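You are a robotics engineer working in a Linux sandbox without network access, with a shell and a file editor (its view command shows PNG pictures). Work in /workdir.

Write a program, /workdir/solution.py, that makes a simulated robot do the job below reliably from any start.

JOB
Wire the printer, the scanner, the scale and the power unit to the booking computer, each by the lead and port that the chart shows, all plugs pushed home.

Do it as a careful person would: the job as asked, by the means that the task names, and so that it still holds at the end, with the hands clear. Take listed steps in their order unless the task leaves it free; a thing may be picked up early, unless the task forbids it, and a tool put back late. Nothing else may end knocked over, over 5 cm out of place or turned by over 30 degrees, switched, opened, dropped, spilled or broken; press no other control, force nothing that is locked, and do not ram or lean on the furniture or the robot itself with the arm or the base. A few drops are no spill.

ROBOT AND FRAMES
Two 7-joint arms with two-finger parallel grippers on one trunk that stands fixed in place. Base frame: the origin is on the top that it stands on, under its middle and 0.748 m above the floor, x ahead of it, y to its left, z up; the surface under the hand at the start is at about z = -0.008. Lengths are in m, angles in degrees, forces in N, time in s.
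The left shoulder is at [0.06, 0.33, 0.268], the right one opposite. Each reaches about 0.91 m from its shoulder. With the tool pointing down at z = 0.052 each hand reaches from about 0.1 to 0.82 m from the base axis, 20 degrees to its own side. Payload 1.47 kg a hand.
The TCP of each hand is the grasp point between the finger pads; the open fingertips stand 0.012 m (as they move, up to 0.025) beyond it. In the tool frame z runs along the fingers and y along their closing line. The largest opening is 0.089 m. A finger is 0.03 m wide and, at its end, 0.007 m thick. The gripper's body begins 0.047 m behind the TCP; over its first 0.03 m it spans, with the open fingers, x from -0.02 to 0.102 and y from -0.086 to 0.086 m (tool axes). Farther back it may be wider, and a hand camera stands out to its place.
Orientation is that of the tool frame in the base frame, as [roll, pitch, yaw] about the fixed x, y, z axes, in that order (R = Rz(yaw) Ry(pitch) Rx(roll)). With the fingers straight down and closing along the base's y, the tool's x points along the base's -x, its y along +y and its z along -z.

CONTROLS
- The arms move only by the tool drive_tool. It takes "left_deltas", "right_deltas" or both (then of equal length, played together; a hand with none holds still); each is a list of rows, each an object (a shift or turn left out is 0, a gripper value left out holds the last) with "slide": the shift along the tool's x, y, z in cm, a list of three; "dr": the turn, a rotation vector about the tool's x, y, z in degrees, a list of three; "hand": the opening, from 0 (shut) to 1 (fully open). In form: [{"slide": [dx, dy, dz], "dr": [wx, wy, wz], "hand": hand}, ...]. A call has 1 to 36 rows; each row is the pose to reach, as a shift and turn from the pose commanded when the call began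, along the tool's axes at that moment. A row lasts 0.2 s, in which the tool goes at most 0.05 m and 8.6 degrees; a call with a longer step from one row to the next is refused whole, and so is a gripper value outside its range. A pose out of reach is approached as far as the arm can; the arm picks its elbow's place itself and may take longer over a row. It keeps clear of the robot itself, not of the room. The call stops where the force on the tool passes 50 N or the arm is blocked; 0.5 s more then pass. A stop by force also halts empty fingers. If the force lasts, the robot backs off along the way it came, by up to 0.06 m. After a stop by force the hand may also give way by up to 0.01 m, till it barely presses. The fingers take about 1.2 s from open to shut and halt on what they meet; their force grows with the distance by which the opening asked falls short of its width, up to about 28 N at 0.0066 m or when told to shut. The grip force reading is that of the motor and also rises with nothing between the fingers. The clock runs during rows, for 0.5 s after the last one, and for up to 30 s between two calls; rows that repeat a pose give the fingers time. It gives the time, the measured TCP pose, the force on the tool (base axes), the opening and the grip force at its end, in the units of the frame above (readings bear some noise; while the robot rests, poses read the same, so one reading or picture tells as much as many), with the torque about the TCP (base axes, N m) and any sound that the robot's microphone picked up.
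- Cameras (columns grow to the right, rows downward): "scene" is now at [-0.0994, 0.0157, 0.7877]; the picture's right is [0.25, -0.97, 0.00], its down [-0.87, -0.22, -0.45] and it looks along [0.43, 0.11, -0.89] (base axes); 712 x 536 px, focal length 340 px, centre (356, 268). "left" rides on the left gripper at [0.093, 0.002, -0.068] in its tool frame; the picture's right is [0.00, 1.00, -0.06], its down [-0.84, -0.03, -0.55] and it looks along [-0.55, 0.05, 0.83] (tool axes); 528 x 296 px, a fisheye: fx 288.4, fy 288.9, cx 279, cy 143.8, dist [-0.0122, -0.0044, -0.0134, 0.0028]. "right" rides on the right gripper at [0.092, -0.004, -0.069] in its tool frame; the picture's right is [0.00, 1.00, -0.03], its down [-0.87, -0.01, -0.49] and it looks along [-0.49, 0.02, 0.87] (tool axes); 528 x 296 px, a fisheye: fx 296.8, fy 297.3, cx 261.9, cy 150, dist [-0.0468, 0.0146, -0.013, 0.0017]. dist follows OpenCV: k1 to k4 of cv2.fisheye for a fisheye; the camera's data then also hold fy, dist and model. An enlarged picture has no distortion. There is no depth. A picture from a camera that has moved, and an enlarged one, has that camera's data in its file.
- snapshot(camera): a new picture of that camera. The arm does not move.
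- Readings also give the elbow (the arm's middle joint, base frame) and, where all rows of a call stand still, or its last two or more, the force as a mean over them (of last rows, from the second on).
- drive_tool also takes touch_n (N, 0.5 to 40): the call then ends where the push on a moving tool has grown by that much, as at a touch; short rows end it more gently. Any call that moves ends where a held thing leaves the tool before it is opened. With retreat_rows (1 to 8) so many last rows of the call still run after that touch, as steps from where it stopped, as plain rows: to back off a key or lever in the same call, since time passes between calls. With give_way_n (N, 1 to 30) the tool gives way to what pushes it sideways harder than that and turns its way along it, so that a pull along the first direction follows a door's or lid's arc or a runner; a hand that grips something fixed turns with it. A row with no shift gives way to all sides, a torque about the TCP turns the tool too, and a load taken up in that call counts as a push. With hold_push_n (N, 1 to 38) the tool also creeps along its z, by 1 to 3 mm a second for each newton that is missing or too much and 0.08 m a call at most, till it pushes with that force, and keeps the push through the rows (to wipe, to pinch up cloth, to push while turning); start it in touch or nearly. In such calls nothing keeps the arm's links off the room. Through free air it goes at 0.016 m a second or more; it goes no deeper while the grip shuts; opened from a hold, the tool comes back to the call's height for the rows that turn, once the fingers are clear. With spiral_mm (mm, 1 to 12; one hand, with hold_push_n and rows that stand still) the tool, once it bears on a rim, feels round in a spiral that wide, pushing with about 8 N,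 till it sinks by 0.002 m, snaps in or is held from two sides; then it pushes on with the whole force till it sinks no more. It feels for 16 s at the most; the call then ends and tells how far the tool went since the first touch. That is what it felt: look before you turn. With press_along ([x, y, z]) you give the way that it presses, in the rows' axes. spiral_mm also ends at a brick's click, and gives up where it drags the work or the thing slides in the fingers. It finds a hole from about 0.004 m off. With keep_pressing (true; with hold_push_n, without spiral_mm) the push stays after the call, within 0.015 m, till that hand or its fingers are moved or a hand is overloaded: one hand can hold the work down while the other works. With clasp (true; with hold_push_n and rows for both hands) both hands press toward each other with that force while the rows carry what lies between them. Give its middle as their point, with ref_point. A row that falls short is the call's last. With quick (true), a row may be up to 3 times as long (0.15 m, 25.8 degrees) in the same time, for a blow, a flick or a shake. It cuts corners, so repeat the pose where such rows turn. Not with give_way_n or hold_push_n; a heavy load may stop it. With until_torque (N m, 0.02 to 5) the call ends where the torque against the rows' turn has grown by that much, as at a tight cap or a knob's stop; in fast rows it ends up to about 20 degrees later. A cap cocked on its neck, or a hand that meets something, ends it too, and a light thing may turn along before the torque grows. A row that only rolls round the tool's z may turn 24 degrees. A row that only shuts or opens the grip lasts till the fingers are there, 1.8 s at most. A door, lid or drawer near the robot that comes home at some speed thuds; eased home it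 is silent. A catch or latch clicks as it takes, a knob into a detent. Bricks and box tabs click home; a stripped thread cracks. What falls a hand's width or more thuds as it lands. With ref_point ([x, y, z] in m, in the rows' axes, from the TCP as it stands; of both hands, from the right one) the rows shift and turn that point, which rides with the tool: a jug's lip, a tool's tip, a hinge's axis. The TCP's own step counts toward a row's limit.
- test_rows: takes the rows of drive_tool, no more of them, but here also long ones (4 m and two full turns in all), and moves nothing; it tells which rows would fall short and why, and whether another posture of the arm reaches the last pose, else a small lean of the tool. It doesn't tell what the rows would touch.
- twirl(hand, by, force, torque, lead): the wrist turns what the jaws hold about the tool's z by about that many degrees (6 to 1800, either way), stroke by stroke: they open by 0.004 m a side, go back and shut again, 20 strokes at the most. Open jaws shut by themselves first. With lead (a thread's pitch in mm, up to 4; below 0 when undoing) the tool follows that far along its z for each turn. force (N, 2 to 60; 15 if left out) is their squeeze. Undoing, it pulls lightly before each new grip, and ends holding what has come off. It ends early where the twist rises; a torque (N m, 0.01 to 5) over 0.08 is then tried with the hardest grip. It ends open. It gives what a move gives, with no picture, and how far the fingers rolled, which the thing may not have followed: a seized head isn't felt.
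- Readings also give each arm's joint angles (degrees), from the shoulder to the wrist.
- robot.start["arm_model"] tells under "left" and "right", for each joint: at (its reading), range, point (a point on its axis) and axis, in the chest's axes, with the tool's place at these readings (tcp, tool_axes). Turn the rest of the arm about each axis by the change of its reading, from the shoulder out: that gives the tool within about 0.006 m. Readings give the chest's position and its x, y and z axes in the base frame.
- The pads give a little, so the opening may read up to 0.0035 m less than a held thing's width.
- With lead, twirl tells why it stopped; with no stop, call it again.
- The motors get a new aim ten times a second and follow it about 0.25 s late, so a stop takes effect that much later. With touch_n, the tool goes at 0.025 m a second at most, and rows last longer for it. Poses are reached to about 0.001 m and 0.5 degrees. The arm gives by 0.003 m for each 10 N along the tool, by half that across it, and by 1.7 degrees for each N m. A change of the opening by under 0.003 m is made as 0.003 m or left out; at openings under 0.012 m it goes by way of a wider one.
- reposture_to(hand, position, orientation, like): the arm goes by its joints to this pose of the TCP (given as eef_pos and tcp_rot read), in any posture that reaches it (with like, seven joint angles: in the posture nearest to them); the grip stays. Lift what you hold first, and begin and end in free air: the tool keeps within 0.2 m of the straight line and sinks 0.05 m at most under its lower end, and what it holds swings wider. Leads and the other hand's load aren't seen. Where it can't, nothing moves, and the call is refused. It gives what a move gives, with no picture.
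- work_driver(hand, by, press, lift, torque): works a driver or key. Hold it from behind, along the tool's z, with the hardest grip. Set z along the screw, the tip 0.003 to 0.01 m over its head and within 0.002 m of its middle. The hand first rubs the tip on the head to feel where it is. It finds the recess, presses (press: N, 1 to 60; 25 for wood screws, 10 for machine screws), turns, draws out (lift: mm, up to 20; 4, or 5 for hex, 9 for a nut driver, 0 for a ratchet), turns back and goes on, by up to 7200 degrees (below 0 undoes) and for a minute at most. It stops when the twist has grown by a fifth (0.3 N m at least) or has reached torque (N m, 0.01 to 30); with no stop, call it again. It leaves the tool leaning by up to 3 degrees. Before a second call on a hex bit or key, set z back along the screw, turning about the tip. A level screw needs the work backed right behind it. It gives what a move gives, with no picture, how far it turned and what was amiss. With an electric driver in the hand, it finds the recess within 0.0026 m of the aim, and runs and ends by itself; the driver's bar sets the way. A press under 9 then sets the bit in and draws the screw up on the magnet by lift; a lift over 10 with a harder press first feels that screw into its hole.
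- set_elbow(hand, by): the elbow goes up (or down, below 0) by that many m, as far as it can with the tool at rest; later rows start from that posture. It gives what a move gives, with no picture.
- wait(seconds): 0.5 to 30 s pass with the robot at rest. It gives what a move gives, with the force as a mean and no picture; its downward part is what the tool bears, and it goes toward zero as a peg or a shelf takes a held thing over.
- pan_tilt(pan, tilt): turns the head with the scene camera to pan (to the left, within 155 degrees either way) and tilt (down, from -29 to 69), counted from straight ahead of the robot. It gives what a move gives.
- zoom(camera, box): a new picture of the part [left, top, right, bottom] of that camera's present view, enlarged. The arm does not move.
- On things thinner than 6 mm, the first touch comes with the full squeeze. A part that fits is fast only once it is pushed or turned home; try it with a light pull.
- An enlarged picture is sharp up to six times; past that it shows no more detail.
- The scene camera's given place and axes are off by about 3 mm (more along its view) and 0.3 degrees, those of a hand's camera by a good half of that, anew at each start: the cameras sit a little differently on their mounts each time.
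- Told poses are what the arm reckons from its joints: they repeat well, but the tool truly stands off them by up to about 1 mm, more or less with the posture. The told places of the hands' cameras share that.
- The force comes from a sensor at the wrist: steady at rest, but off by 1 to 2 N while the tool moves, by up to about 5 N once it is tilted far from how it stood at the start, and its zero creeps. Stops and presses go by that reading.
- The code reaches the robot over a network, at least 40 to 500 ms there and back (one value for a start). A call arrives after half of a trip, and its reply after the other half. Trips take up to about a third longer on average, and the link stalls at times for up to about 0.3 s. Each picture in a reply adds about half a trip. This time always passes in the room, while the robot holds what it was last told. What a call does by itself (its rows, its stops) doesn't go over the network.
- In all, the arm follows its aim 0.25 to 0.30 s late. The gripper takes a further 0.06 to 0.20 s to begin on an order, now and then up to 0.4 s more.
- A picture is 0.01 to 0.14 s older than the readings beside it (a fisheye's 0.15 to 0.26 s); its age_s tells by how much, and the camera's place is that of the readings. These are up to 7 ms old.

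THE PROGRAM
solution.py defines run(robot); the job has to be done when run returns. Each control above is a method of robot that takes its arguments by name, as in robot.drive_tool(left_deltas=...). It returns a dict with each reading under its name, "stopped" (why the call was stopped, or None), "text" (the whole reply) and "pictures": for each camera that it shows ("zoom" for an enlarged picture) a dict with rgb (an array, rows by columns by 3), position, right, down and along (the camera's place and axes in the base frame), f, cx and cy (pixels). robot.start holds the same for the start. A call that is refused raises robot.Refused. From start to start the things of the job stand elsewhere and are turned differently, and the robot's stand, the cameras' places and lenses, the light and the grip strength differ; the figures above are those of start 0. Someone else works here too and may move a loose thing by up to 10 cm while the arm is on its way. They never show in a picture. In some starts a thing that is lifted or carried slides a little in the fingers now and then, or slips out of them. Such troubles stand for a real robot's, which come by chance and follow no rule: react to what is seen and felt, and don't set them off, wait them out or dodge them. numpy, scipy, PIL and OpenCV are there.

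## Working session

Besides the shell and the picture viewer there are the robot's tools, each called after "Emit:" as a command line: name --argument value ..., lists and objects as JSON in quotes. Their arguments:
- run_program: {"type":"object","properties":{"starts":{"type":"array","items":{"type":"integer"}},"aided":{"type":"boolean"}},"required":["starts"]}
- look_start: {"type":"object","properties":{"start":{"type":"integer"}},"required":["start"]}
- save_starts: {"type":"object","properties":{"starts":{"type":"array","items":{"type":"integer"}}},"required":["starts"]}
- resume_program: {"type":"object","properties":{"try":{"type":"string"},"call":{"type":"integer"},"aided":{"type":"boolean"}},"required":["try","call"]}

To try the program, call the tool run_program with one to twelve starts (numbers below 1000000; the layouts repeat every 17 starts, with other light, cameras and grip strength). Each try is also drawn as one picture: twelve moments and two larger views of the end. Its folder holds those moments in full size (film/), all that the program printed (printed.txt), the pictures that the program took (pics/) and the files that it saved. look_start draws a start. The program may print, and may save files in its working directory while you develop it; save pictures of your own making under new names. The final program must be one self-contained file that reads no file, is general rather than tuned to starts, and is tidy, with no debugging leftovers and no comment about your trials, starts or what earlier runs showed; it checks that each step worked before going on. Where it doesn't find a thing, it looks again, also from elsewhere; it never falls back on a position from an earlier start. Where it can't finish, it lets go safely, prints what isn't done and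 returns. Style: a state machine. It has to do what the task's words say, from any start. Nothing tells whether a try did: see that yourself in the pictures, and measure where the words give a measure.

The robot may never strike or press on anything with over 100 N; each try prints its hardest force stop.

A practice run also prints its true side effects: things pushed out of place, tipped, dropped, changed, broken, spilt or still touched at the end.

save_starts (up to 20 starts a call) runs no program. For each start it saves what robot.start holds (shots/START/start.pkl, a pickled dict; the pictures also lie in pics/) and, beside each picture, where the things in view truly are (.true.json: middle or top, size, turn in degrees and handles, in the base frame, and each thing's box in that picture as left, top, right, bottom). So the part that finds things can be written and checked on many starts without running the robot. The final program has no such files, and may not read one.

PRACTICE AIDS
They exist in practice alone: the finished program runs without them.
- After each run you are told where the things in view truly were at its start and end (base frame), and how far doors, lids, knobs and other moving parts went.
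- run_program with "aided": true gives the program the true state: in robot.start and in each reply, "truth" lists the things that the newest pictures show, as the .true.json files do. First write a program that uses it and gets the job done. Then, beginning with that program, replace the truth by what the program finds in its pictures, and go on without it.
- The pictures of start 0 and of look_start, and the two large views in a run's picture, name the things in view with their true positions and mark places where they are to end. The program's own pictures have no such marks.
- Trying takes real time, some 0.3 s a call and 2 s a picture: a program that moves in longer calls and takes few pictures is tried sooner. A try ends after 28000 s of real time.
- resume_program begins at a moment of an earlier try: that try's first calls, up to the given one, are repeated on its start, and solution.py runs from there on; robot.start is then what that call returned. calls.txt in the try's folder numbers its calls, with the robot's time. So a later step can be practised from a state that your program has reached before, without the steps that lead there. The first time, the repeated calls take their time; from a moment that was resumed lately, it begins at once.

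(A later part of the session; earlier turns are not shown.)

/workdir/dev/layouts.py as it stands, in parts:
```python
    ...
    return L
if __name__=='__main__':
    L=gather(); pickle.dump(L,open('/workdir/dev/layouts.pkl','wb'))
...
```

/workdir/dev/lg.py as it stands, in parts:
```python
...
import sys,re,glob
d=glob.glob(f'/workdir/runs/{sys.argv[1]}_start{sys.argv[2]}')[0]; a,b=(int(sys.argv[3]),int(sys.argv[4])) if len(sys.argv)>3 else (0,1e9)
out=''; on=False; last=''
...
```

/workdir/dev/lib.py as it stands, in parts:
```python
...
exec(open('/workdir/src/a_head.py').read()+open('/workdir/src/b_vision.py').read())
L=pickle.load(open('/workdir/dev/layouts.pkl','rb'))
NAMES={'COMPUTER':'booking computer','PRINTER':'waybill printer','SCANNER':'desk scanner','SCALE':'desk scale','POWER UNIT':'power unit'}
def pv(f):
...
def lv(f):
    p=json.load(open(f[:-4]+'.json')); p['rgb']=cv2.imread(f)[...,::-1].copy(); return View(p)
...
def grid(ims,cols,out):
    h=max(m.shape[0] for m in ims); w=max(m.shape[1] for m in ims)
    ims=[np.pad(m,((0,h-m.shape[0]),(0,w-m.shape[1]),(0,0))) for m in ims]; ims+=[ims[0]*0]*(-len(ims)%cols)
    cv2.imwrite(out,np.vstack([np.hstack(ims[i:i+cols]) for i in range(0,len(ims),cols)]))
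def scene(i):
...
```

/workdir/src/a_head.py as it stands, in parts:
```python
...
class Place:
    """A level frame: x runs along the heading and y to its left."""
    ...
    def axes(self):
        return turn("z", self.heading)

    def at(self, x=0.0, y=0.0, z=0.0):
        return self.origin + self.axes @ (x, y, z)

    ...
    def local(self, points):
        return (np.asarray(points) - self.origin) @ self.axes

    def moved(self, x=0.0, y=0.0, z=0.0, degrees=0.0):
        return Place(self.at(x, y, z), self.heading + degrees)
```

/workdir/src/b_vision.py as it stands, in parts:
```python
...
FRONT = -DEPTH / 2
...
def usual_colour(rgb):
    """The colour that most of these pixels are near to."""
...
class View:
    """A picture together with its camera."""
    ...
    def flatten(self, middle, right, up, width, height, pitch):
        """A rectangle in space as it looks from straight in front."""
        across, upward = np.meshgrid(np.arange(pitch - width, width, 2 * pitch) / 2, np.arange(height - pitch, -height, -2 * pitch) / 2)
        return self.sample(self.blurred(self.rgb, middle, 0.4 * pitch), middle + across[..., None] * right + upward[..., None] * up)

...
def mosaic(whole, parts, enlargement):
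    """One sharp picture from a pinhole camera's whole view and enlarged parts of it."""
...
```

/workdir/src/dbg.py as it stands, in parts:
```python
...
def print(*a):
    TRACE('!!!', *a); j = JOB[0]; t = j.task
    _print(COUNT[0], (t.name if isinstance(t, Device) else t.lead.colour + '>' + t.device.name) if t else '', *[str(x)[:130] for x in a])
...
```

```bash
cd /workdir; cat > dev/ov.py <<'EOF'
# ov.py run start out cols width nums... : overview mosaics (cropped to desk)
import sys,glob
sys.path.insert(0,'/workdir/dev')
from lib import *
def overview(d,n):
    fs=sorted(glob.glob(d+'/pics/*.png'),key=lambda f:int(f.split('/')[-1].split('_')[0]))
    i=[k for k,f in enumerate(fs) if f.endswith('_scene.png') and int(f.split('/')[-1].split('_')[0])==n][0]
    parts=[]
    for f in fs[i+1:i+5]:
        v=lv(f)
        if 'zoom' in f and v.eye[2]>0.7: parts.append(v.picture)
    v=View(mosaic(lv(fs[i]).picture,parts,3))
    a=v.eye-v.axes[:,2]*v.eye[2]/v.axes[2,2]
    v.desk_colour=usual_colour(v.flatten(np.array([.32,a[1],0]),np.array([0,-1,0]),np.array([1,0,0]),.8,.14,.005))
    px=v.rgb[::4,::4].reshape(-1,3); px=px[(px.mean(1)>1.15*v.desk_colour.mean())&(px.max(1)<250)&(px.min(1)>.7*px.max(1))]
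    w=np.median(px/px[:,1:2],axis=0); v.balance=np.array([.985,1,.965])/w
    return v,a[1]
def nums(d): return sorted(int(f.split('/')[-1].split('_')[0]) for f in glob.glob(d+'/pics/*_scene.png'))
if __name__=='__main__':
    d=glob.glob(f'/workdir/runs/{sys.argv[1]}_start{sys.argv[2]}')[0]
    if len(sys.argv)<4: print(nums(d)); sys.exit()
    cols,w=int(sys.argv[3]),int(sys.argv[4]); ims=[]
    for n in sys.argv[5:]:
        n=nums(d)[int(n[1:])] if n[0]=='i' else int(n)
        v,m=overview(d,n)
        im=v.flatten(np.array([.33,m-0.05,0.005]),np.array([0,-1,0]),np.array([1,0,0]),1.2,.52,1.2/w).astype(np.uint8)[...,::-1].copy()
        cv2.putText(im,str(n),(3,15),0,.5,(0,255,255),1); ims.append(im)
    grid(ims,cols,'/workdir/tmp/a.png')
EOF
python dev/ov.py 016 24 2 800 211 352 454 520 585 868
```

```text
(no output)
```

View /workdir/tmp/a.png

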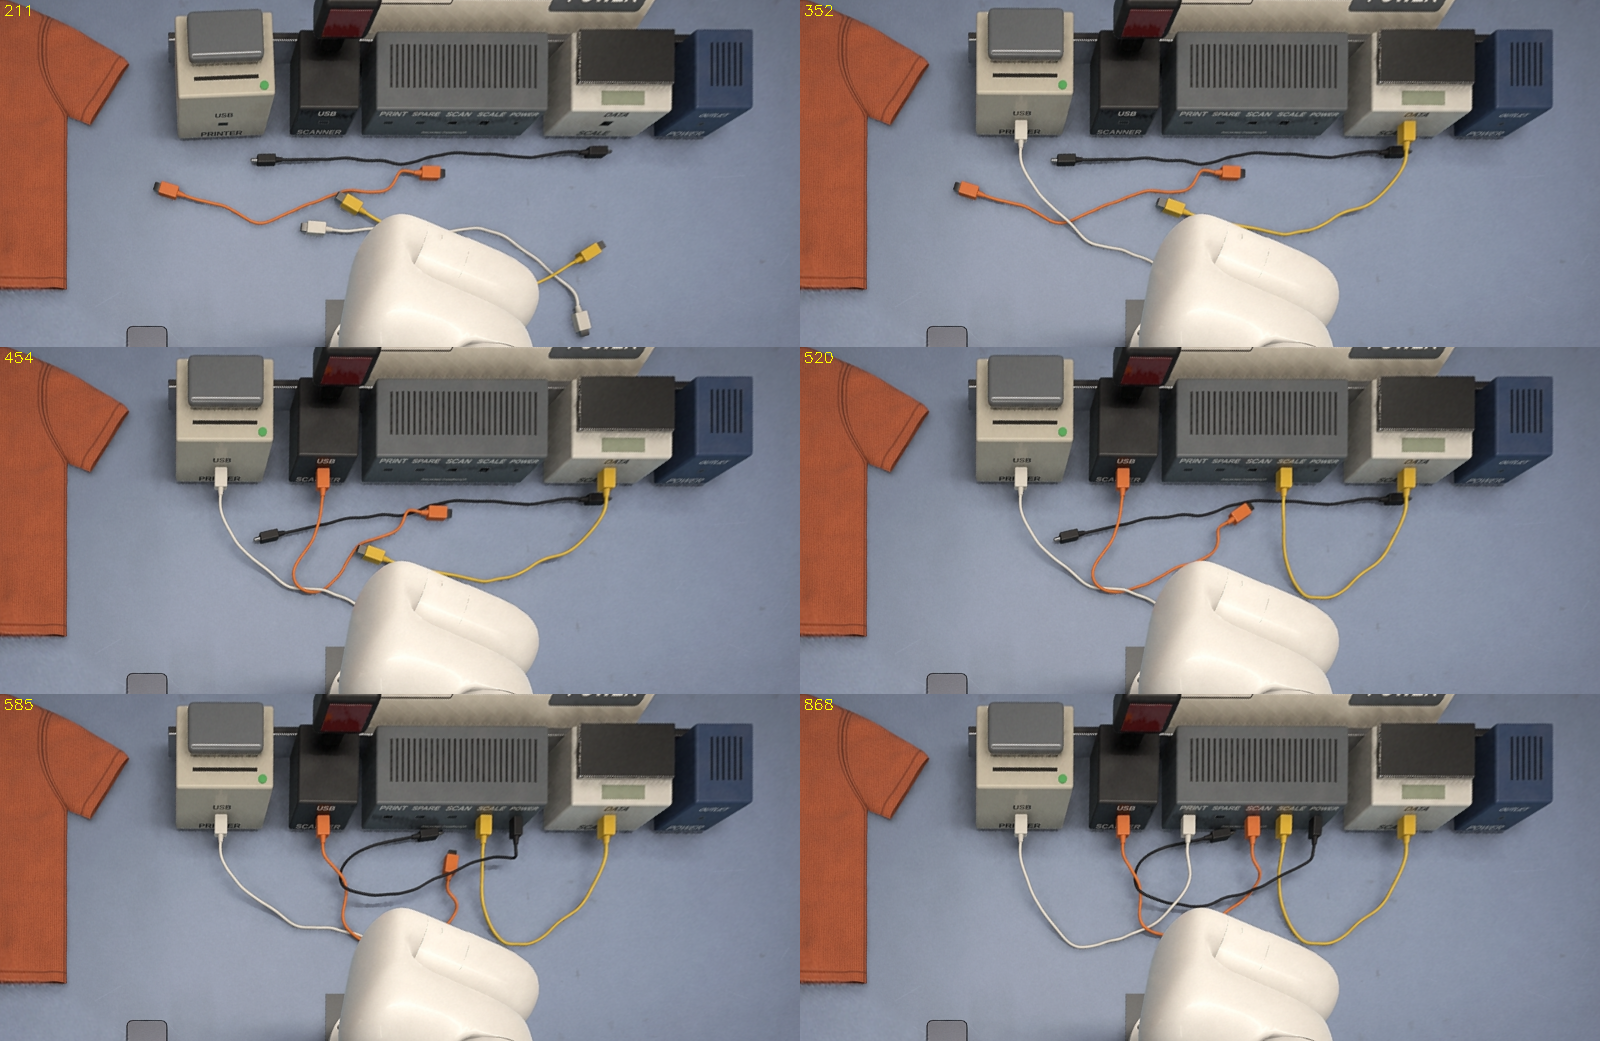

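```bash
cd /workdir; python dev/lg.py 016 23 150 2000; python dev/ov.py 016 23;  python dev/lg.py 016 31 150 2000; python dev/ov.py 016 31
```

```text
159 t314 PRINTER: L0.4 | look PRINTER [-1.1 -2.] -0.4 | press 0.2:1 5.6:19 5.7:26 | seated PRINTER [-0.5 328. 0.] 4.17 | port 0.91 [0. 0.2 -2.] | 
179 t346 POWER UNIT: LIFT R0.01 | look POWER UNIT [-1.3 2.7] -0.6 | R0.42 | look POWER UNIT [-0.7 -0.4] -0.2 | press 2.0:-0 6.0:17 5.9:27 | seated POWER UNIT [0.2 -360.4 0.] 4.17 | port 0.91 [0. 0.8 -2.2] | 
226 t433 BLACK>POWER UNIT: R1.18 | plug [-3.5 0.3] 1.2 T[0.8, 0.9, 6.9]), 0.9, 90) | clutter 0.0 tips 1.3 [0.3 0.2 0.3] | gap 0.0133 [0.2 0.3 0.2] | gap 0.0133 [0.1 0.3 0.2] | stands out 4.5 | port 1.0 [0. -0. -1.] | push 0.3:1 1.9:10 4.1:13 5.2:17 7.5:17 8.3:17 [8.3 0.2 0.1] | 
281 t536 ORANGE>SCANNER: DRAW L0.36 | plug [-3. 1.2] 0.5 T[-0.7, -0.4, 5.9]), 2.5, 90) | 
298 t577 YELLOW>SCALE: R0.01 | plug [-3.4 1.1] 0.7 T[3.6, 0. , 6.9]), -0.9, 90) | clutter 0.1 tips 5.0 [0.2 0.1 1.4] | gap 0.0185 [0. 0.3 2.7] | !!! fetch_plug: the plug is not squarely in the fingers | 
319 t624 WHITE>PRINTER: L2.67f | plug [-2.5 1.1] 0.0 T[0. , 0.1, 5.9]), 0.5, 90) | clutter 0.15 tips 5.0 [0. 0.1 0.5] | gap 0.0179 [0.3 0.3 0.5] | gap 0.0179 [-0.1 0.4 -0.4] | stands out 4.5 | port 1.0 [0. -0.4 -2.8] | push 0.6:3 1.9:7 3.9:11 4.9:14 8.2:9 [8.2 0.3 -0.1] | 
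380 t740 ORANGE>SCANNER: L1.71 | plug [-2.7 0.7] 0.8 T[-0.4, 0.3, 5.9]), 1.0, 90) | clutter 0.0 tips 1.2 [0.1 0.4 -0.4] | gap 0.0179 [0.2 0.5 -0.1] | gap 0.0179 [0.3 0.3 -0.5] | stands out 4.6 | port 1.0 [0. -0.4 -2.4] | push -0.0:2 2.4:6 4.6:10 4.9:12 7.7:7 [7.7 0.9 0.2] | !!! release_plug: the plug does not hold in its port | HEARD ['heard: pop'] | 427 l [300.1, 313.9, 74.6] e [0.4, 0.8, 0.5] F [0.2, 0.3, -0.5] 0.0179 ['heard: pop'] | moved SCANNER Place(origin=array([0.46022451, 0.32554554, -0.0039]), heading=4.170348828277412) Place(origin=a | 
440 t857 SCANNER: LIFT L0.01 | look SCANNER [-1.4 -0.4] 0.3 | L0.82 | look SCANNER [0.5 -1.8] 0.2 | press 2.4:0 4.3:16 4.4:23 | seated SCANNER [-0.1 190.7 0.] 4.17 | port 0.66 [0. 0.4 -2.4] | 
483 t934 YELLOW>SCALE: R0.01 | plug [-4. 1.2] 0.8 T[2.4, 0.1, 6.9]), 0.5, 90) | clutter 0.12 tips 5.0 [0. 0. 1.] | gap 0.0168 [-0.2 0.3 0.6] | 498 r [367.2, -204.7, 78.1] e [0.1, 0.1, -22.7] F [-0.7, 0.7, 0.4] 0.0168 stopped in row 3 (right hand): the h | !!! fetch_plug: the right arm was stopped: stopped in row 3 (right hand): the held thing left the tool; the co | 
508 t985 ORANGE>SCANNER: L1.72 | plug [-2.3 0.3] 0.2 T[-0.7, -0.1, 5.9]), 0.9, 90) | clutter 0.0 tips 1.5 [-0.2 0.5 -0.4] | gap 0.0179 [-0.4 0.6 -0.1] | gap 0.0179 [-0.1 0.4 -0.6] | stands out 3.6 | port 1.0 [0. -0.6 -2.6] | push 0.9:2 3.4:7 5.0:11 6.8:9 8.9:8 [8.9 0.9 0.2] | 
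561 t1084 WHITE>COMPUTER: R0.17 | plug [-0.8 -0.4] 1.0 T[0.9, 0.9, 5.9]), 0.2, 90) | clutter 0.0 tips 0.6 [0.3 0.3 0.6] | gap 0.0179 [0.3 0.5 0.6] | gap 0.0179 [0.2 0.7 0.] | stands out 5.3 | port 1.0 [0. 0.2 -1.6] | push 0.1:1 2.2:6 3.9:10 6.1:10 8.6:9 [8.6 -0.2 0.1] | 
618 t1188 BLACK>COMPUTER: L1.24 | plug [1. -0.1] 0.4 T[0.1, -0.2, 6.9]), 1.1, 90) | clutter 0.0 tips 1.2 [-0.2 0.6 -0.7] | gap 0.0133 [-0.1 0.6 -0.6] | gap 0.0133 [-0.3 0.4 -0.8] | stands out 3.9 | port 1.0 [0. -0.4 -2.2] | push 0.2:1 2.5:7 4.0:10 7.3:13 8.8:12 [8.8 0.8 -0.1] | 
673 t1289 YELLOW>SCALE: R0.01 | plug [-3.3 1.2] 0.1 T[3.2, -0.3, 6.9]), 0.2, 90) | clutter 0.04 tips 5.7 [2. 0.7 2.6] | gap 0.0172 [0.8 0.3 2.3] | gap 0.0172 [0.4 0.7 0.] | stands out 5.4 | port 1.0 [0. 0.2 -1.6] | push 1.4:0 3.4:6 6.4:8 7.7:13 10.9:14 13.1:15 [13.1 0.1 -0.9] | 
731 t1391 ORANGE>COMPUTER: R0.12 | plug [-1.6 -0.8] 0.5 T[0.3, 0.3, 5.9]), 0.1, 90) | clutter 0.0 tips 1.4 [1.1 0.8 0.2] | gap 0.0179 [0.8 0.7 0.4] | gap 0.0179 [0.7 0.8 0.] | stands out 6.7 | port 1.0 [0. 0.2 -1.6] | push 1.2:2 2.5:7 3.7:10 4.9:15 6.5:14 9.7:12 [9.7 0.1 0.3] | 
788 t1493 YELLOW>COMPUTER: L0.61 | plug [-12.3 -1.5] 7.1 T[1.9, -0.1, 6.9]), 0.5, 90) | clutter 0.07 tips 5.3 [0.1 0.3 0.7] | gap 0.0172 [-0.2 0.9 0.] | gap 0.0172 [-0.6 0.8 -0.7] | stands out 13.6 | !!! aim_plug: the plug has slid in the fingers | 
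830 t1574 YELLOW>COMPUTER: L0.48 | plug [-0.4 0.2] 0.3 T[1.7, 0.7, 6.9]), 0.3, 90) | clutter 0.13 tips 4.4 [0.1 0.8 1.2] | gap 0.0168 [-0.4 0.9 0.5] | gap 0.0172 [-0.3 0.9 -0.8] | stands out 13.5 | !!! aim_plug: the plug has slid in the fingers | moved SCANNER Place(origin=array([0.46061218, 0.32435035, -0.0039]), heading=4.170348828277412) Place(origin=a | 
872 t1655 SCANNER: LIFT L0.01 | look SCANNER [-2.2 1.2] -0.7 | L0.76 | look SCANNER [0.5 -1.6] -0.4 | press 3.7:0 4.6:23 4.6:31 | seated SCANNER [-0.1 190.9 0.] 4.17 | 
916 t1737 YELLOW>COMPUTER: L0.06 | plug [-0.2 0.5] 2.1 T[2.2, 0.3, 6.9]), -0.2, 90) | clutter 0.12 tips 5.4 [0.1 1.3 0.4] | gap 0.0168 [-0.1 1.3 0.3] | gap 0.0172 [-0.2 0.8 -0.6] | !!! fetch_plug: the left arm was stopped: stopped in row 3 (left hand): the force on the tool changed by as mu | moved SCANNER Place(origin=array([0.4606729 , 0.32410481, -0.0039]), heading=4.170348828277412) Place(origin=a | 
950 t1806 SCANNER: LIFT L0.0 | !!! lift_device: the SCANNER is no longer there | 
960 t1821 SCANNER: LIFT L0.0 | look SCANNER [-2.2 2.2] -1.3 | L0.76 | look SCANNER [1.7 -2.9] 1.6 | press 2.0:1 2.2:17 2.0:25 | seated SCANNER [-0.5 189.6 0.] 4.17 | 
1003 t1898 YELLOW>COMPUTER: L1.2 | plug [1.1 1.9] 4.1 T[0.5, -0.1, 9.9]), -0.1, 85) | clutter 0.14 tips 6.0 [0.1 1.5 -0.4] | gap 0.0185 [0.5 1.8 0.] | !!! fetch_plug: the plug is not squarely in the fingers | 
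1024 t1935 YELLOW>COMPUTER: L1.02 | plug [-0.2 0.8] 1.5 T[0.6, 0. , 7.9]), 0.0, 87) | clutter 0.22 tips 5.5 [-0.2 1. -0.3] | gap 0.0172 [0. 1.1 -0.4] | gap 0.0172 [-0.3 0.9 -0.8] | stands out 12.9 | blk 0.2:13 | blk 0.2:12 | blk 0.2:12 | blk 0.0:13 | blk 0.2:12 | blk 0.1:10 | blk 0.2:11 | blk -0.0:13 | blk 0.3:14 | blk 0.0:12 | blk 0.3:14 | !!! push_plug: the plug does not go into its port | 
1170 t2184 YELLOW>COMPUTER: L0.75 | plug [-4.1 4.9] 14.2 T[4.7, -0.2, 11.9]), 4.1, 71) | clutter 0.22 tips 5.4 [-0.1 1.1 -1.] | gap 0.0168 [0. 1.6 -0.8] | gap 0.0172 [-0.3 0.9 -1.8] | stands out 15.5 | !!! aim_plug: the plug has slid in the fingers | 
1214 t2268 YELLOW>COMPUTER: L0.56 | !!! approach_plug: no YELLOW plug lies there | 
1227 t2289 YELLOW>COMPUTER: SEARCH L0.0 | L0.01 | short: row 9, 10, 11, 12 (row 9: the arm would meet the robot's bo | SHIFT L0.01 | !!! shift_plug: no YELLOW plug lies there | !!! Not done: the YELLOW lead at the COMPUTER. | 
[0, 4, 34, 263, 322, 340, 362, 426, 488, 532, 558, 612, 670, 726, 785, 843, 886, 928, 972, 1006, 1016, 1059, 1080, 1228, 1272, 1285, 1303]

165 t286 PRINTER: port 0.97 [0. 0.6 -2.4] | 
167 t288 POWER UNIT: R1.11 | look POWER UNIT [0.1 -0.6] 0.1 | press 3.2:-0 6.6:22 6.6:35 | seated POWER UNIT [-2.2 -372.9 0.] 2.24 | port 0.84 [0. 3.8 -1.6] | 
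195 t331 ORANGE>SCANNER: L3.03f | short: row 1, 2, 3, 4, 5, 6, 7 (row 1: the arm would meet the robo | SHIFT R0.28 | short: row 1, 2, 3, 4, 5 (row 1: the arm would meet the other arm; | R0.46 | short: row 1, 2, 3, 4, 5 (row 1: the arm would meet the other arm; | L3.1f | short: row 1, 2, 3, 4 (row 1: the arm would meet the robot's body; | L3.49f | short: row 1, 2, 3, 4, 5 (row 1: the arm would meet the robot's bo | L3.98f | short: row 1, 2, 3, 4, 5 (row 1: the arm would meet the robot's bo | R6.4 | short: row 1, 2, 3, 4, 5, 6, 7, 8 (row 1: the arm would meet the o | !!! shift_plug: neither arm gets there | 
234 t408 BLACK>POWER UNIT: R3.02f | plug [-3.4 2.8] 1.3 T[1.3, -0.3, 6.7]), 1.1, 90) | clutter 0.0 tips 1.4 [0.3 -0.4 -0.1] | gap 0.0132 [0.4 -0.2 0.1] | gap 0.0132 [0.5 -0.3 -0.2] | stands out 6.4 | port 1.0 [0. -0.2 0.2] | push 0.4:1 2.2:7 4.1:11 7.8:12 9.8:15 11.2:15 [11.2 -3.1 0.1] | 
300 t522 YELLOW>SCALE: DRAW R1.37 | plug [1. 0.4] 0.9 T[0.9, 2.3, 7.7]), -0.4, 90) | !!! draw_plug_out: the right arm was stopped: stopped in row 4 (right hand): the force on the tool changed by  | 
314 t553 ORANGE>SCANNER: L2.95f | short: row 1, 2, 3, 4, 5, 6, 7 (row 1: the arm would meet the robo | SHIFT R0.33 | short: row 1, 2, 3, 4, 5 (row 1: the arm would meet the other arm; | R0.43 | short: row 1, 2, 3, 4, 5 (row 1: the arm would meet the other arm; | L2.75f | short: row 1, 2, 3, 4 (row 1: the arm would meet the robot's body; | L3.07f | short: row 1, 2, 3, 4, 5 (row 1: the arm would meet the robot's bo | L3.46f | short: row 1, 2, 3, 4, 5 (row 1: the arm would meet the robot's bo | R4.85 | short: row 1, 2, 3, 4, 5, 6 (row 1: the arm would meet the other a | !!! shift_plug: neither arm gets there | 
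352 t630 WHITE>PRINTER: L2.85 | !!! approach_plug: no WHITE plug lies there | 
365 t656 WHITE>PRINTER: L6.74f | plug [181.5 137.7] 54.3 T[2. , -1.9, 5.7]), 0.9, 90) | !!! approach_plug: the WHITE plug lies otherwise than it seemed | 
386 t697 WHITE>COMPUTER: R0.35 | plug [-1. 4.4] 0.4 T[1.8, -0. , 5.7]), 0.3, 90) | clutter 0.0 tips 1.1 [0.2 -0.4 0.1] | gap 0.018 [0. -0.4 0.1] | gap 0.018 [0.4 -0.4 -0.1] | stands out 6.6 | port 0.99 [0. 0.4 -0.] | push 0.1:3 1.0:8 2.1:12 3.6:16 4.6:21 4.6:23 9.0:18 [9. -0.4 0.1] | 
445 t796 YELLOW>SCALE: DRAW R1.39 | plug [1.6 0.1] 0.4 T[1.1, 2.6, 7.7]), -0.5, 90) | !!! draw_plug_out: the right arm was stopped: stopped in row 4 (right hand): the force on the tool changed by  | 
459 t826 BLACK>COMPUTER: L0.02 | plug [-2.2 -4.4] 2.1 T[1.4, -0.7, 6.7]), 0.8, 90) | clutter 0.0 tips 1.8 [0. -0.2 -0.2] | gap 0.0128 [0. -0.3 0.] | gap 0.0132 [0. -0.5 -0.3] | stands out 7.1 | port 1.0 [0. -1. -1.6] | blk 1.8:10 | push 0.7:2 1.8:7 3.7:11 4.7:15 5.3:20 9.6:14 [9.6 0.5 -1.1] | 
526 t937 ORANGE>COMPUTER: R0.06 | plug [-0.9 3.8] 1.5 T[0.9, -0.5, 6.7]), 0.7, 86) | clutter 0.08 tips 5.7 [0.8 -0.6 0.] | gap 0.018 [0.3 -0.7 0.3] | gap 0.018 [0.6 -0.7 -0.4] | stands out 5.6 | port 1.0 [0. 0.2 0.2] | push -0.1:1 1.8:7 2.4:12 4.2:16 5.2:22 8.5:18 [8.5 -0.4 -0.6] | 
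582 t1028 YELLOW>COMPUTER: DRAW R0.0 | plug [-0.7 -2.1] 1.6 T[1.7, -2.4, 7.7]), 1.0, 90) | 
599 t1065 WHITE>PRINTER: SHIFT L1.07 | !!! shift_plug: no WHITE plug lies there | 
612 t1085 YELLOW>COMPUTER: L0.03 | plug [-4. -3.5] 0.6 T[3.6, -0.8, 7.7]), 0.6, 90) | clutter 0.08 tips 4.5 [0.2 -0.2 -0.2] | gap 0.0172 [0. -0.3 -0.2] | gap 0.0172 [-0.1 -0.3 -0.5] | stands out 7.7 | port 0.99 [0. -0.8 -1.8] | push 0.3:-0 2.5:5 3.9:9 7.2:10 8.0:15 8.6:22 8.7:23 13.1:18 [13.1 0.6 0.4] | 
675 t1187 ORANGE>SCANNER: L3.52f | plug [-2.9 -4.7] 0.2 T[1.5, -0.1, 5.7]), 0.7, 90) | clutter 0.0 tips 1.4 [0.4 -0.1 -0.1] | gap 0.018 [0.3 -0.1 0.] | gap 0.018 [0.2 -0.4 -0.3] | stands out 7.0 | port 1.0 [0. -1.4 -2.4] | push -0.1:0 2.2:6 4.9:9 6.3:15 7.2:19 10.9:15 [10.9 -1.2 -0.8] | 
741 t1296 YELLOW>SCALE: DRAW R1.22 | plug [1.1 0.3] 0.1 T[1.6, 2.4, 7.7]), -0.6, 90) | 
758 t1332 YELLOW>SCALE: R0.77 | plug [-1.7 3.1] 0.4 T[3.5, -1.1, 7.7]), 0.1, 90) | clutter 0.01 tips 4.4 [1.1 -0.7 1.9] | gap 0.0168 [0.6 -1. 2.7] | gap 0.0172 [0.7 -1. 0.] | stands out 2.8 | port 0.99 [0. 1. 1.2] | push 1.5:1 3.5:6 6.9:8 7.5:13 8.7:19 8.7:20 12.8:15 [12.8 -0.1 0.4] | 
817 t1428 WHITE>PRINTER: SHIFT !!! shift_plug: neither arm gets there | 
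822 t1435 WHITE>PRINTER: SHIFT !!! shift_plug: neither arm gets there | 
827 t1443 WHITE>PRINTER: SHIFT !!! shift_plug: neither arm gets there | !!! Not done: the WHITE lead at the PRINTER. | 
[0, 4, 33, 227, 269, 339, 354, 394, 407, 429, 490, 504, 573, 630, 647, 660, 724, 791, 808, 868, 873, 878, 883]
```

```bash
cd /workdir; python dev/ov.py 016 23 2 800 263 488 670 843 972 1285; cp tmp/a.png tmp/b.png; python dev/ov.py 016 31 2 800 227 339 504 724 868 883
```

```text
(no output)
```

View /workdir/tmp/b.png

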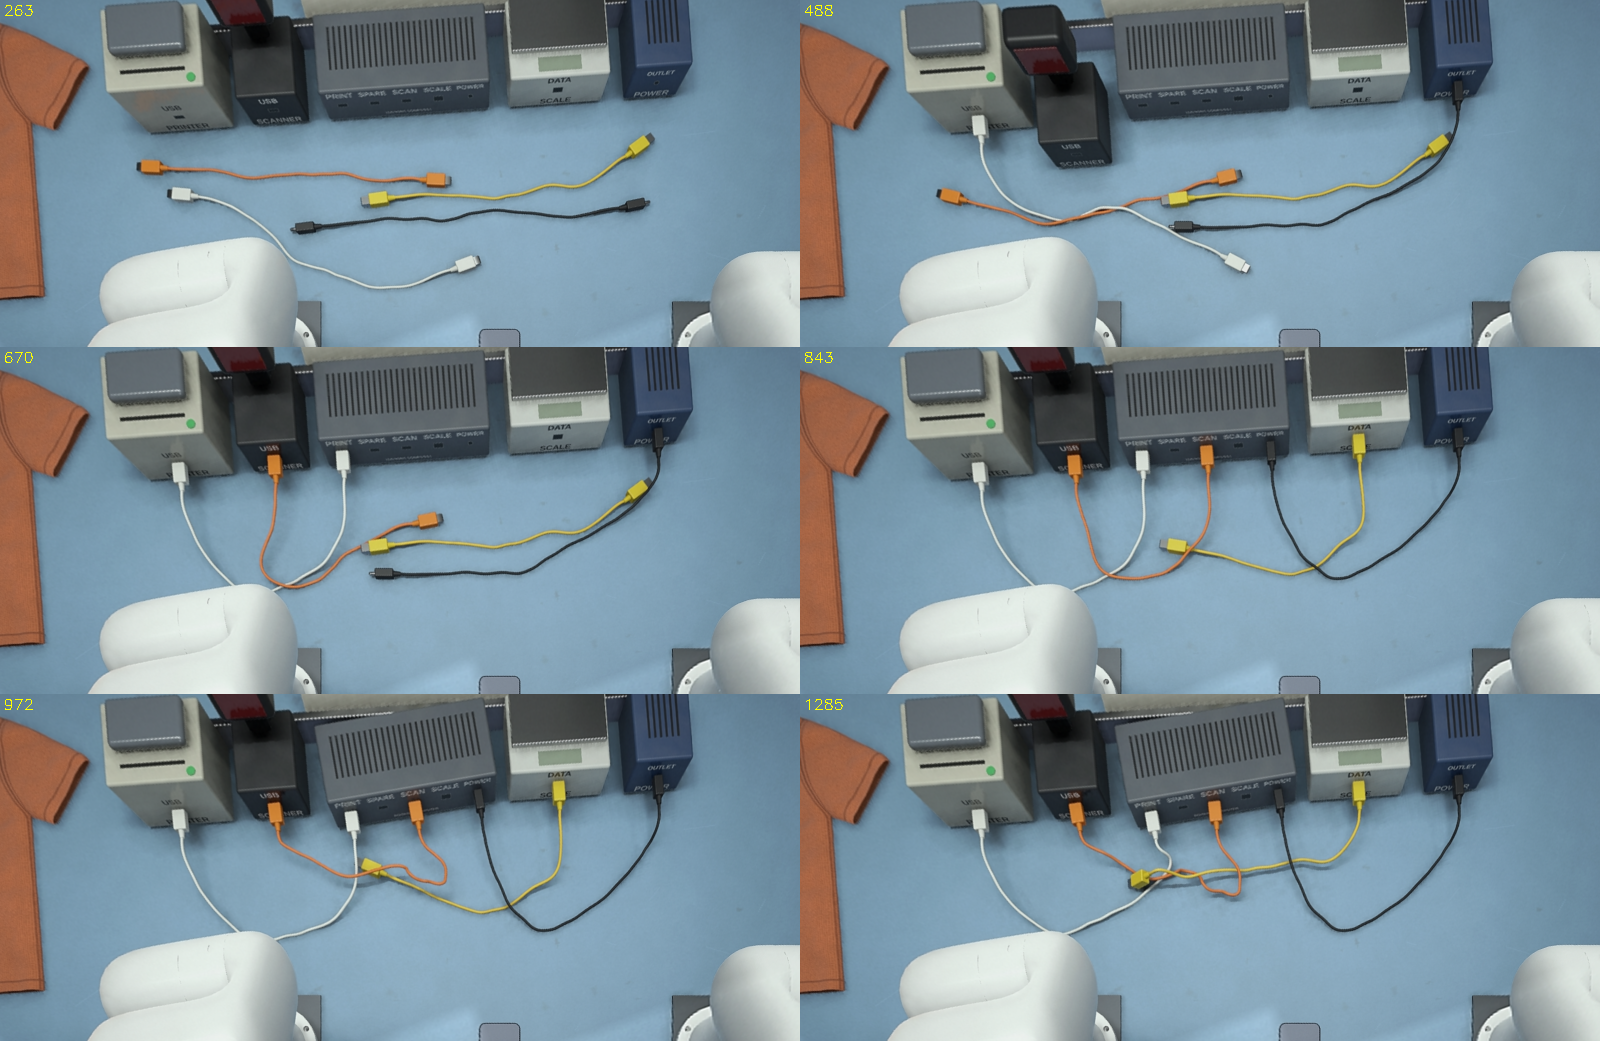

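View /workdir/tmp/a.png

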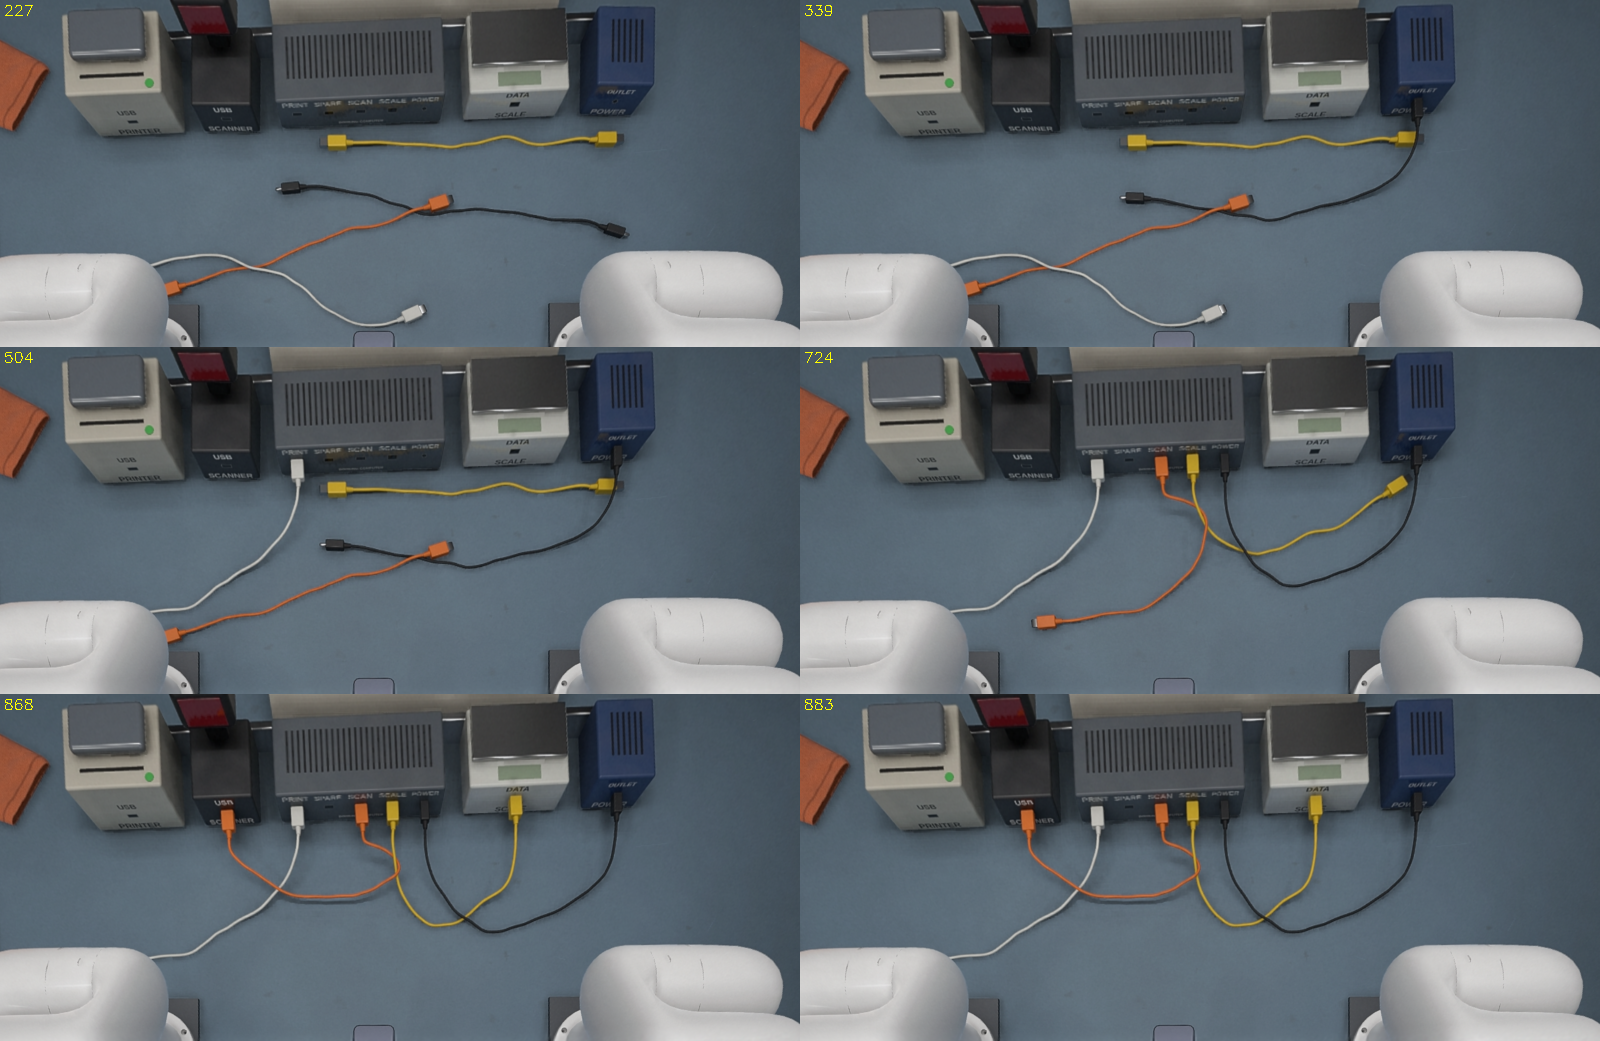

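```bash
cd /workdir; cat > tmp/t20.py <<'EOF'
import sys; sys.path.insert(0,'dev')
from lib import *
ims=[]
for i in range(17,34):
    v,a,z0,tr=scene(i)
    c=[t for t in tr if t['name']=='booking computer'][0]
    if i==17: print(c); print([t['name'] for t in tr]); print(type(L), L[0] if not isinstance(L,dict) else list(L.items())[0])
    cy=c['centre'][1]
    im=v.flatten(np.array([.33,cy-0.03,0.005]),np.array([0,-1,0]),np.array([1,0,0]),1.16,.56,1.16/533).astype(np.uint8)[...,::-1].copy()
    cv2.putText(im,f"{i-17} cy{cy:.2f} cx{c['centre'][0]:.2f}",(3,15),0,.5,(0,255,255),1); ims.append(im)
grid(ims,3,'tmp/a.png')
EOF
python tmp/t20.py | cut -c1-900
```

```text
Traceback (most recent call last):
  File "/workdir/tmp/t20.py", line 6, in <module>
    c=[t for t in tr if t['name']=='booking computer'][0]
      ~~~~~~~~~~~~~~~~~~~~~~~~~~~~~~~~~~~~~~~~~~~~~~~~^^^
IndexError: list index out of range
```

```bash
cd /workdir; python - <<'EOF'
import sys; sys.path.insert(0,'dev')
from lib import *
print(type(L), len(L)); x=L[0]; print(type(x)); print(str(x)[:1200])
EOF
```

```text
<class 'dict'> 17
<class 'dict'>
{'white plug L': (0.209, 0.526, 81.0), 'white plug R': (0.258, 0.104, -20.0), 'orange plug L': (0.299, 0.388, 27.0), 'orange plug R': (0.302, 0.031, -83.0), 'yellow plug L': (0.37, 0.167, 85.0), 'yellow plug R': (0.335, -0.239, -95.0), 'black plug L': (0.144, 0.191, 82.0), 'black plug R': (0.287, -0.236, -38.0), 'wiring chart': (0.637, 0.001, 3.0), 'booking computer': (0.469, 0.112, 3.0), 'desk scale': (0.454, -0.111, 4.0), 'desk scanner': (0.403, 0.295, 5.0), 'waybill printer': (0.442, 0.469, 36.0)}
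```

```bash
cd /workdir; cat > tmp/t20.py <<'EOF'
import sys; sys.path.insert(0,'dev')
from lib import *
ims=[]
for i in range(17,34):
    v,a,z0,tr=scene(i)
    cx,cy,h=L[i-17]['booking computer']
    row=Place(np.array([cx,cy,0]),h).moved(FRONT)
    im=v.flatten(row.at(-0.11,0,0.005),-row.axes[:,1],row.axes[:,0],1.06,.52,1.06/533).astype(np.uint8)[...,::-1].copy()
    cv2.putText(im,f"{i-17} cy{cy:.2f} cx{cx:.2f}",(3,15),0,.5,(0,255,255),1); ims.append(im)
    s=''
    for c in ('white','orange','yellow','black'):
        for e in 'LR':
            p=L[i-17].get(f'{c} plug {e}')
            if p: q=row.local([p[0],p[1],0]); s+=f" {c[0]}{e}({-q[0]*100:2.0f},{q[1]*100:3.0f},{p[2]:4.0f})"
            else: s+=' '*16
    print(f'{i-17:2d}',s)
grid(ims,3,'tmp/a.png')
EOF
python tmp/t20.py
```

```text
 0  wL(18, 43,  81) wR(16,  0, -20) oL(10, 28,  27) oR(12, -7, -83) yL( 4,  6,  85) yR(10,-34, -95) bL(27, 10,  82) bR(14,-34, -38)
 1  wL(21, 31,  39) wR(31,-11,-101) oL(16, 35,  95) oR(11, -7, -85) yL(10,  6, 111) yR( 4,-31,-119) bL( 9, 21, 131) bR(13,-23,-144)
 2  wL(10, 43,  30) wR(22,  5, -87) oL(12, 33,  92) oR(17, -9,-101) yL( 9, 13,  88) yR(18,-26,-101) bL( 4,  9, 137) bR(18,-34,-133)Traceback (most recent call last):
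  File "/workdir/tmp/t20.py", line 6, in <module>
    cx,cy,h=L[i-17]['booking computer']
            ~~~~~~~^^^^^^^^^^^^^^^^^^^^
KeyError: 'booking computer'
```

```bash
cd /workdir; sed -i "s/    cx,cy,h=L\[i-17\]\['booking computer'\]/    pl=v.best(DEVICES['COMPUTER'],level_grid(np.arange(0.24, 0.7, 0.01), a[1] + np.arange(-0.75, 0.7, 0.01), z0),np.arange(-12,13,12),0.15); cx,cy,h=*pl.origin[:2],pl.heading/" tmp/t20.py; python tmp/t20.py
```

```text
 0  wL(19, 43,  81) wR(16,  0, -20) oL(10, 28,  27) oR(12, -7, -83) yL( 5,  6,  85) yR(10,-34, -95) bL(27, 10,  82) bR(15,-34, -38)
 1  wL(20, 31,  39) wR(30,-10,-101) oL(15, 35,  95) oR(11, -7, -85) yL(10,  7, 111) yR( 3,-31,-119) bL( 9, 21, 131) bR(12,-23,-144)
 2  wL(10, 43,  30) wR(21,  4, -87) oL(11, 33,  92) oR(16, -9,-101) yL( 8, 13,  88) yR(17,-26,-101) bL( 3,  9, 137) bR(16,-34,-133)
 3  wL(13, 32, 138) wR(13,-11, -63) oL(16, 24, 141) oR(18,-14, -38) yL( 2,  8,  92) yR( 4,-33, -88) bL( 9,  5,  95) bR(10,-44, -85)
 4  wL(19, 28,  83) wR(31,-16, -98) oL( 7, 23,  51) oR( 3,-14,-125) yL(16, 11, 117) yR( 5,-26, -92) bL( 3, 14,  60) bR( 9,-34, -86)
 5  wL(21, 35, 137) wR(25, -6, -92) oL(11, 26,  64) oR(18,-13,-151) yL( 3,  5,  74) yR(17,-30,-159) bL(15,  6,  84) bR( 8,-43, -82)
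 6  wL( 9, 35,  85) wR(22, -7, -70) oL( 5, 39,  88) oR( 9, -3, -92) yL(12,  6,  98) yR( 6,-34, -54) bL(15, 17,  97) bR(15,-33, -78)
 7  wL(14, 19,  85) wR(27,-21,-166) oL( 8, 41,  73) oR( 5,  2, -91) yL(10, 14,  59) yR(17,-22, -57) bL( 4, 27,  91) bR( 2,-23, -89)
 8  wL(13, 41,  85) wR(20, -5, -95) oL(19, 32,  96) oR(11, -9, -87) yL( 4, 13,  91) yR( 5,-28, -89) bL(22, 23,  93) bR(15,-25, -80)
 9  wL(16, 22, 116) wR(11,-21, -65) oL( 9, 31,  81) oR( 8,-11, -98) yL( 4,  8,  46) yR( 5,-31,-101) bL(17, -0,  48) bR( 6,-44, -49)
10  wL( 9, 44,  75) wR(18, -1,-105) oL( 9, 22,  31) oR(22,-16,-126) yL( 7,  5,  75) yR( 5,-28, -24) bL(10,  8,  82) bR(14,-41,-108)
11  wL(20, 27, 104) wR(25,-13, -52) oL(13, 31,  61) oR(11, -8,-113) yL( 4,  7,  64) yR(10,-32,-105) bL(18,  9,  85) bR(17,-40, -89)
12  wL(11, 29,  39) wR(22, -9,-140) oL( 7, 31, 102) oR( 3,-10, -65) yL( 6,  4,  93) yR( 9,-35,-127) bL(12, 15,  92) bR(13,-35, -88)
13  wL(12, 28, 125) wR( 8,-15,-122) oL(16, 29,  91) oR(17,-13, -86) yL(14, 12,  96) yR(10,-27, -47) bL(15, 19,  93) bR(15,-30, -85)
14  wL(20, 36, 108) wR(28, -6, -66) oL(23, 30, 108) oR(12,-11, -72) yL( 2,  4,  90) yR( 4,-37, -90) bL( 9, 11,  96) bR(17,-37,-108)
15  wL(18, 48, 131) wR(10,  4, -88) oL(16, 22, 105) oR(27,-13,-165) yL( 6, 13,  98) yR(11,-23,-159) bL(22,  9, 157) bR(15,-36, -47)
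16  wL( 8, 48, 101) wR(17,  5, -95) oL(13, 40, 118) oR( 3, -0, -81) yL(12,  8,  73) yR(12,-32, -72) bL(11, 19, 102) bR( 9,-29, -92)
```

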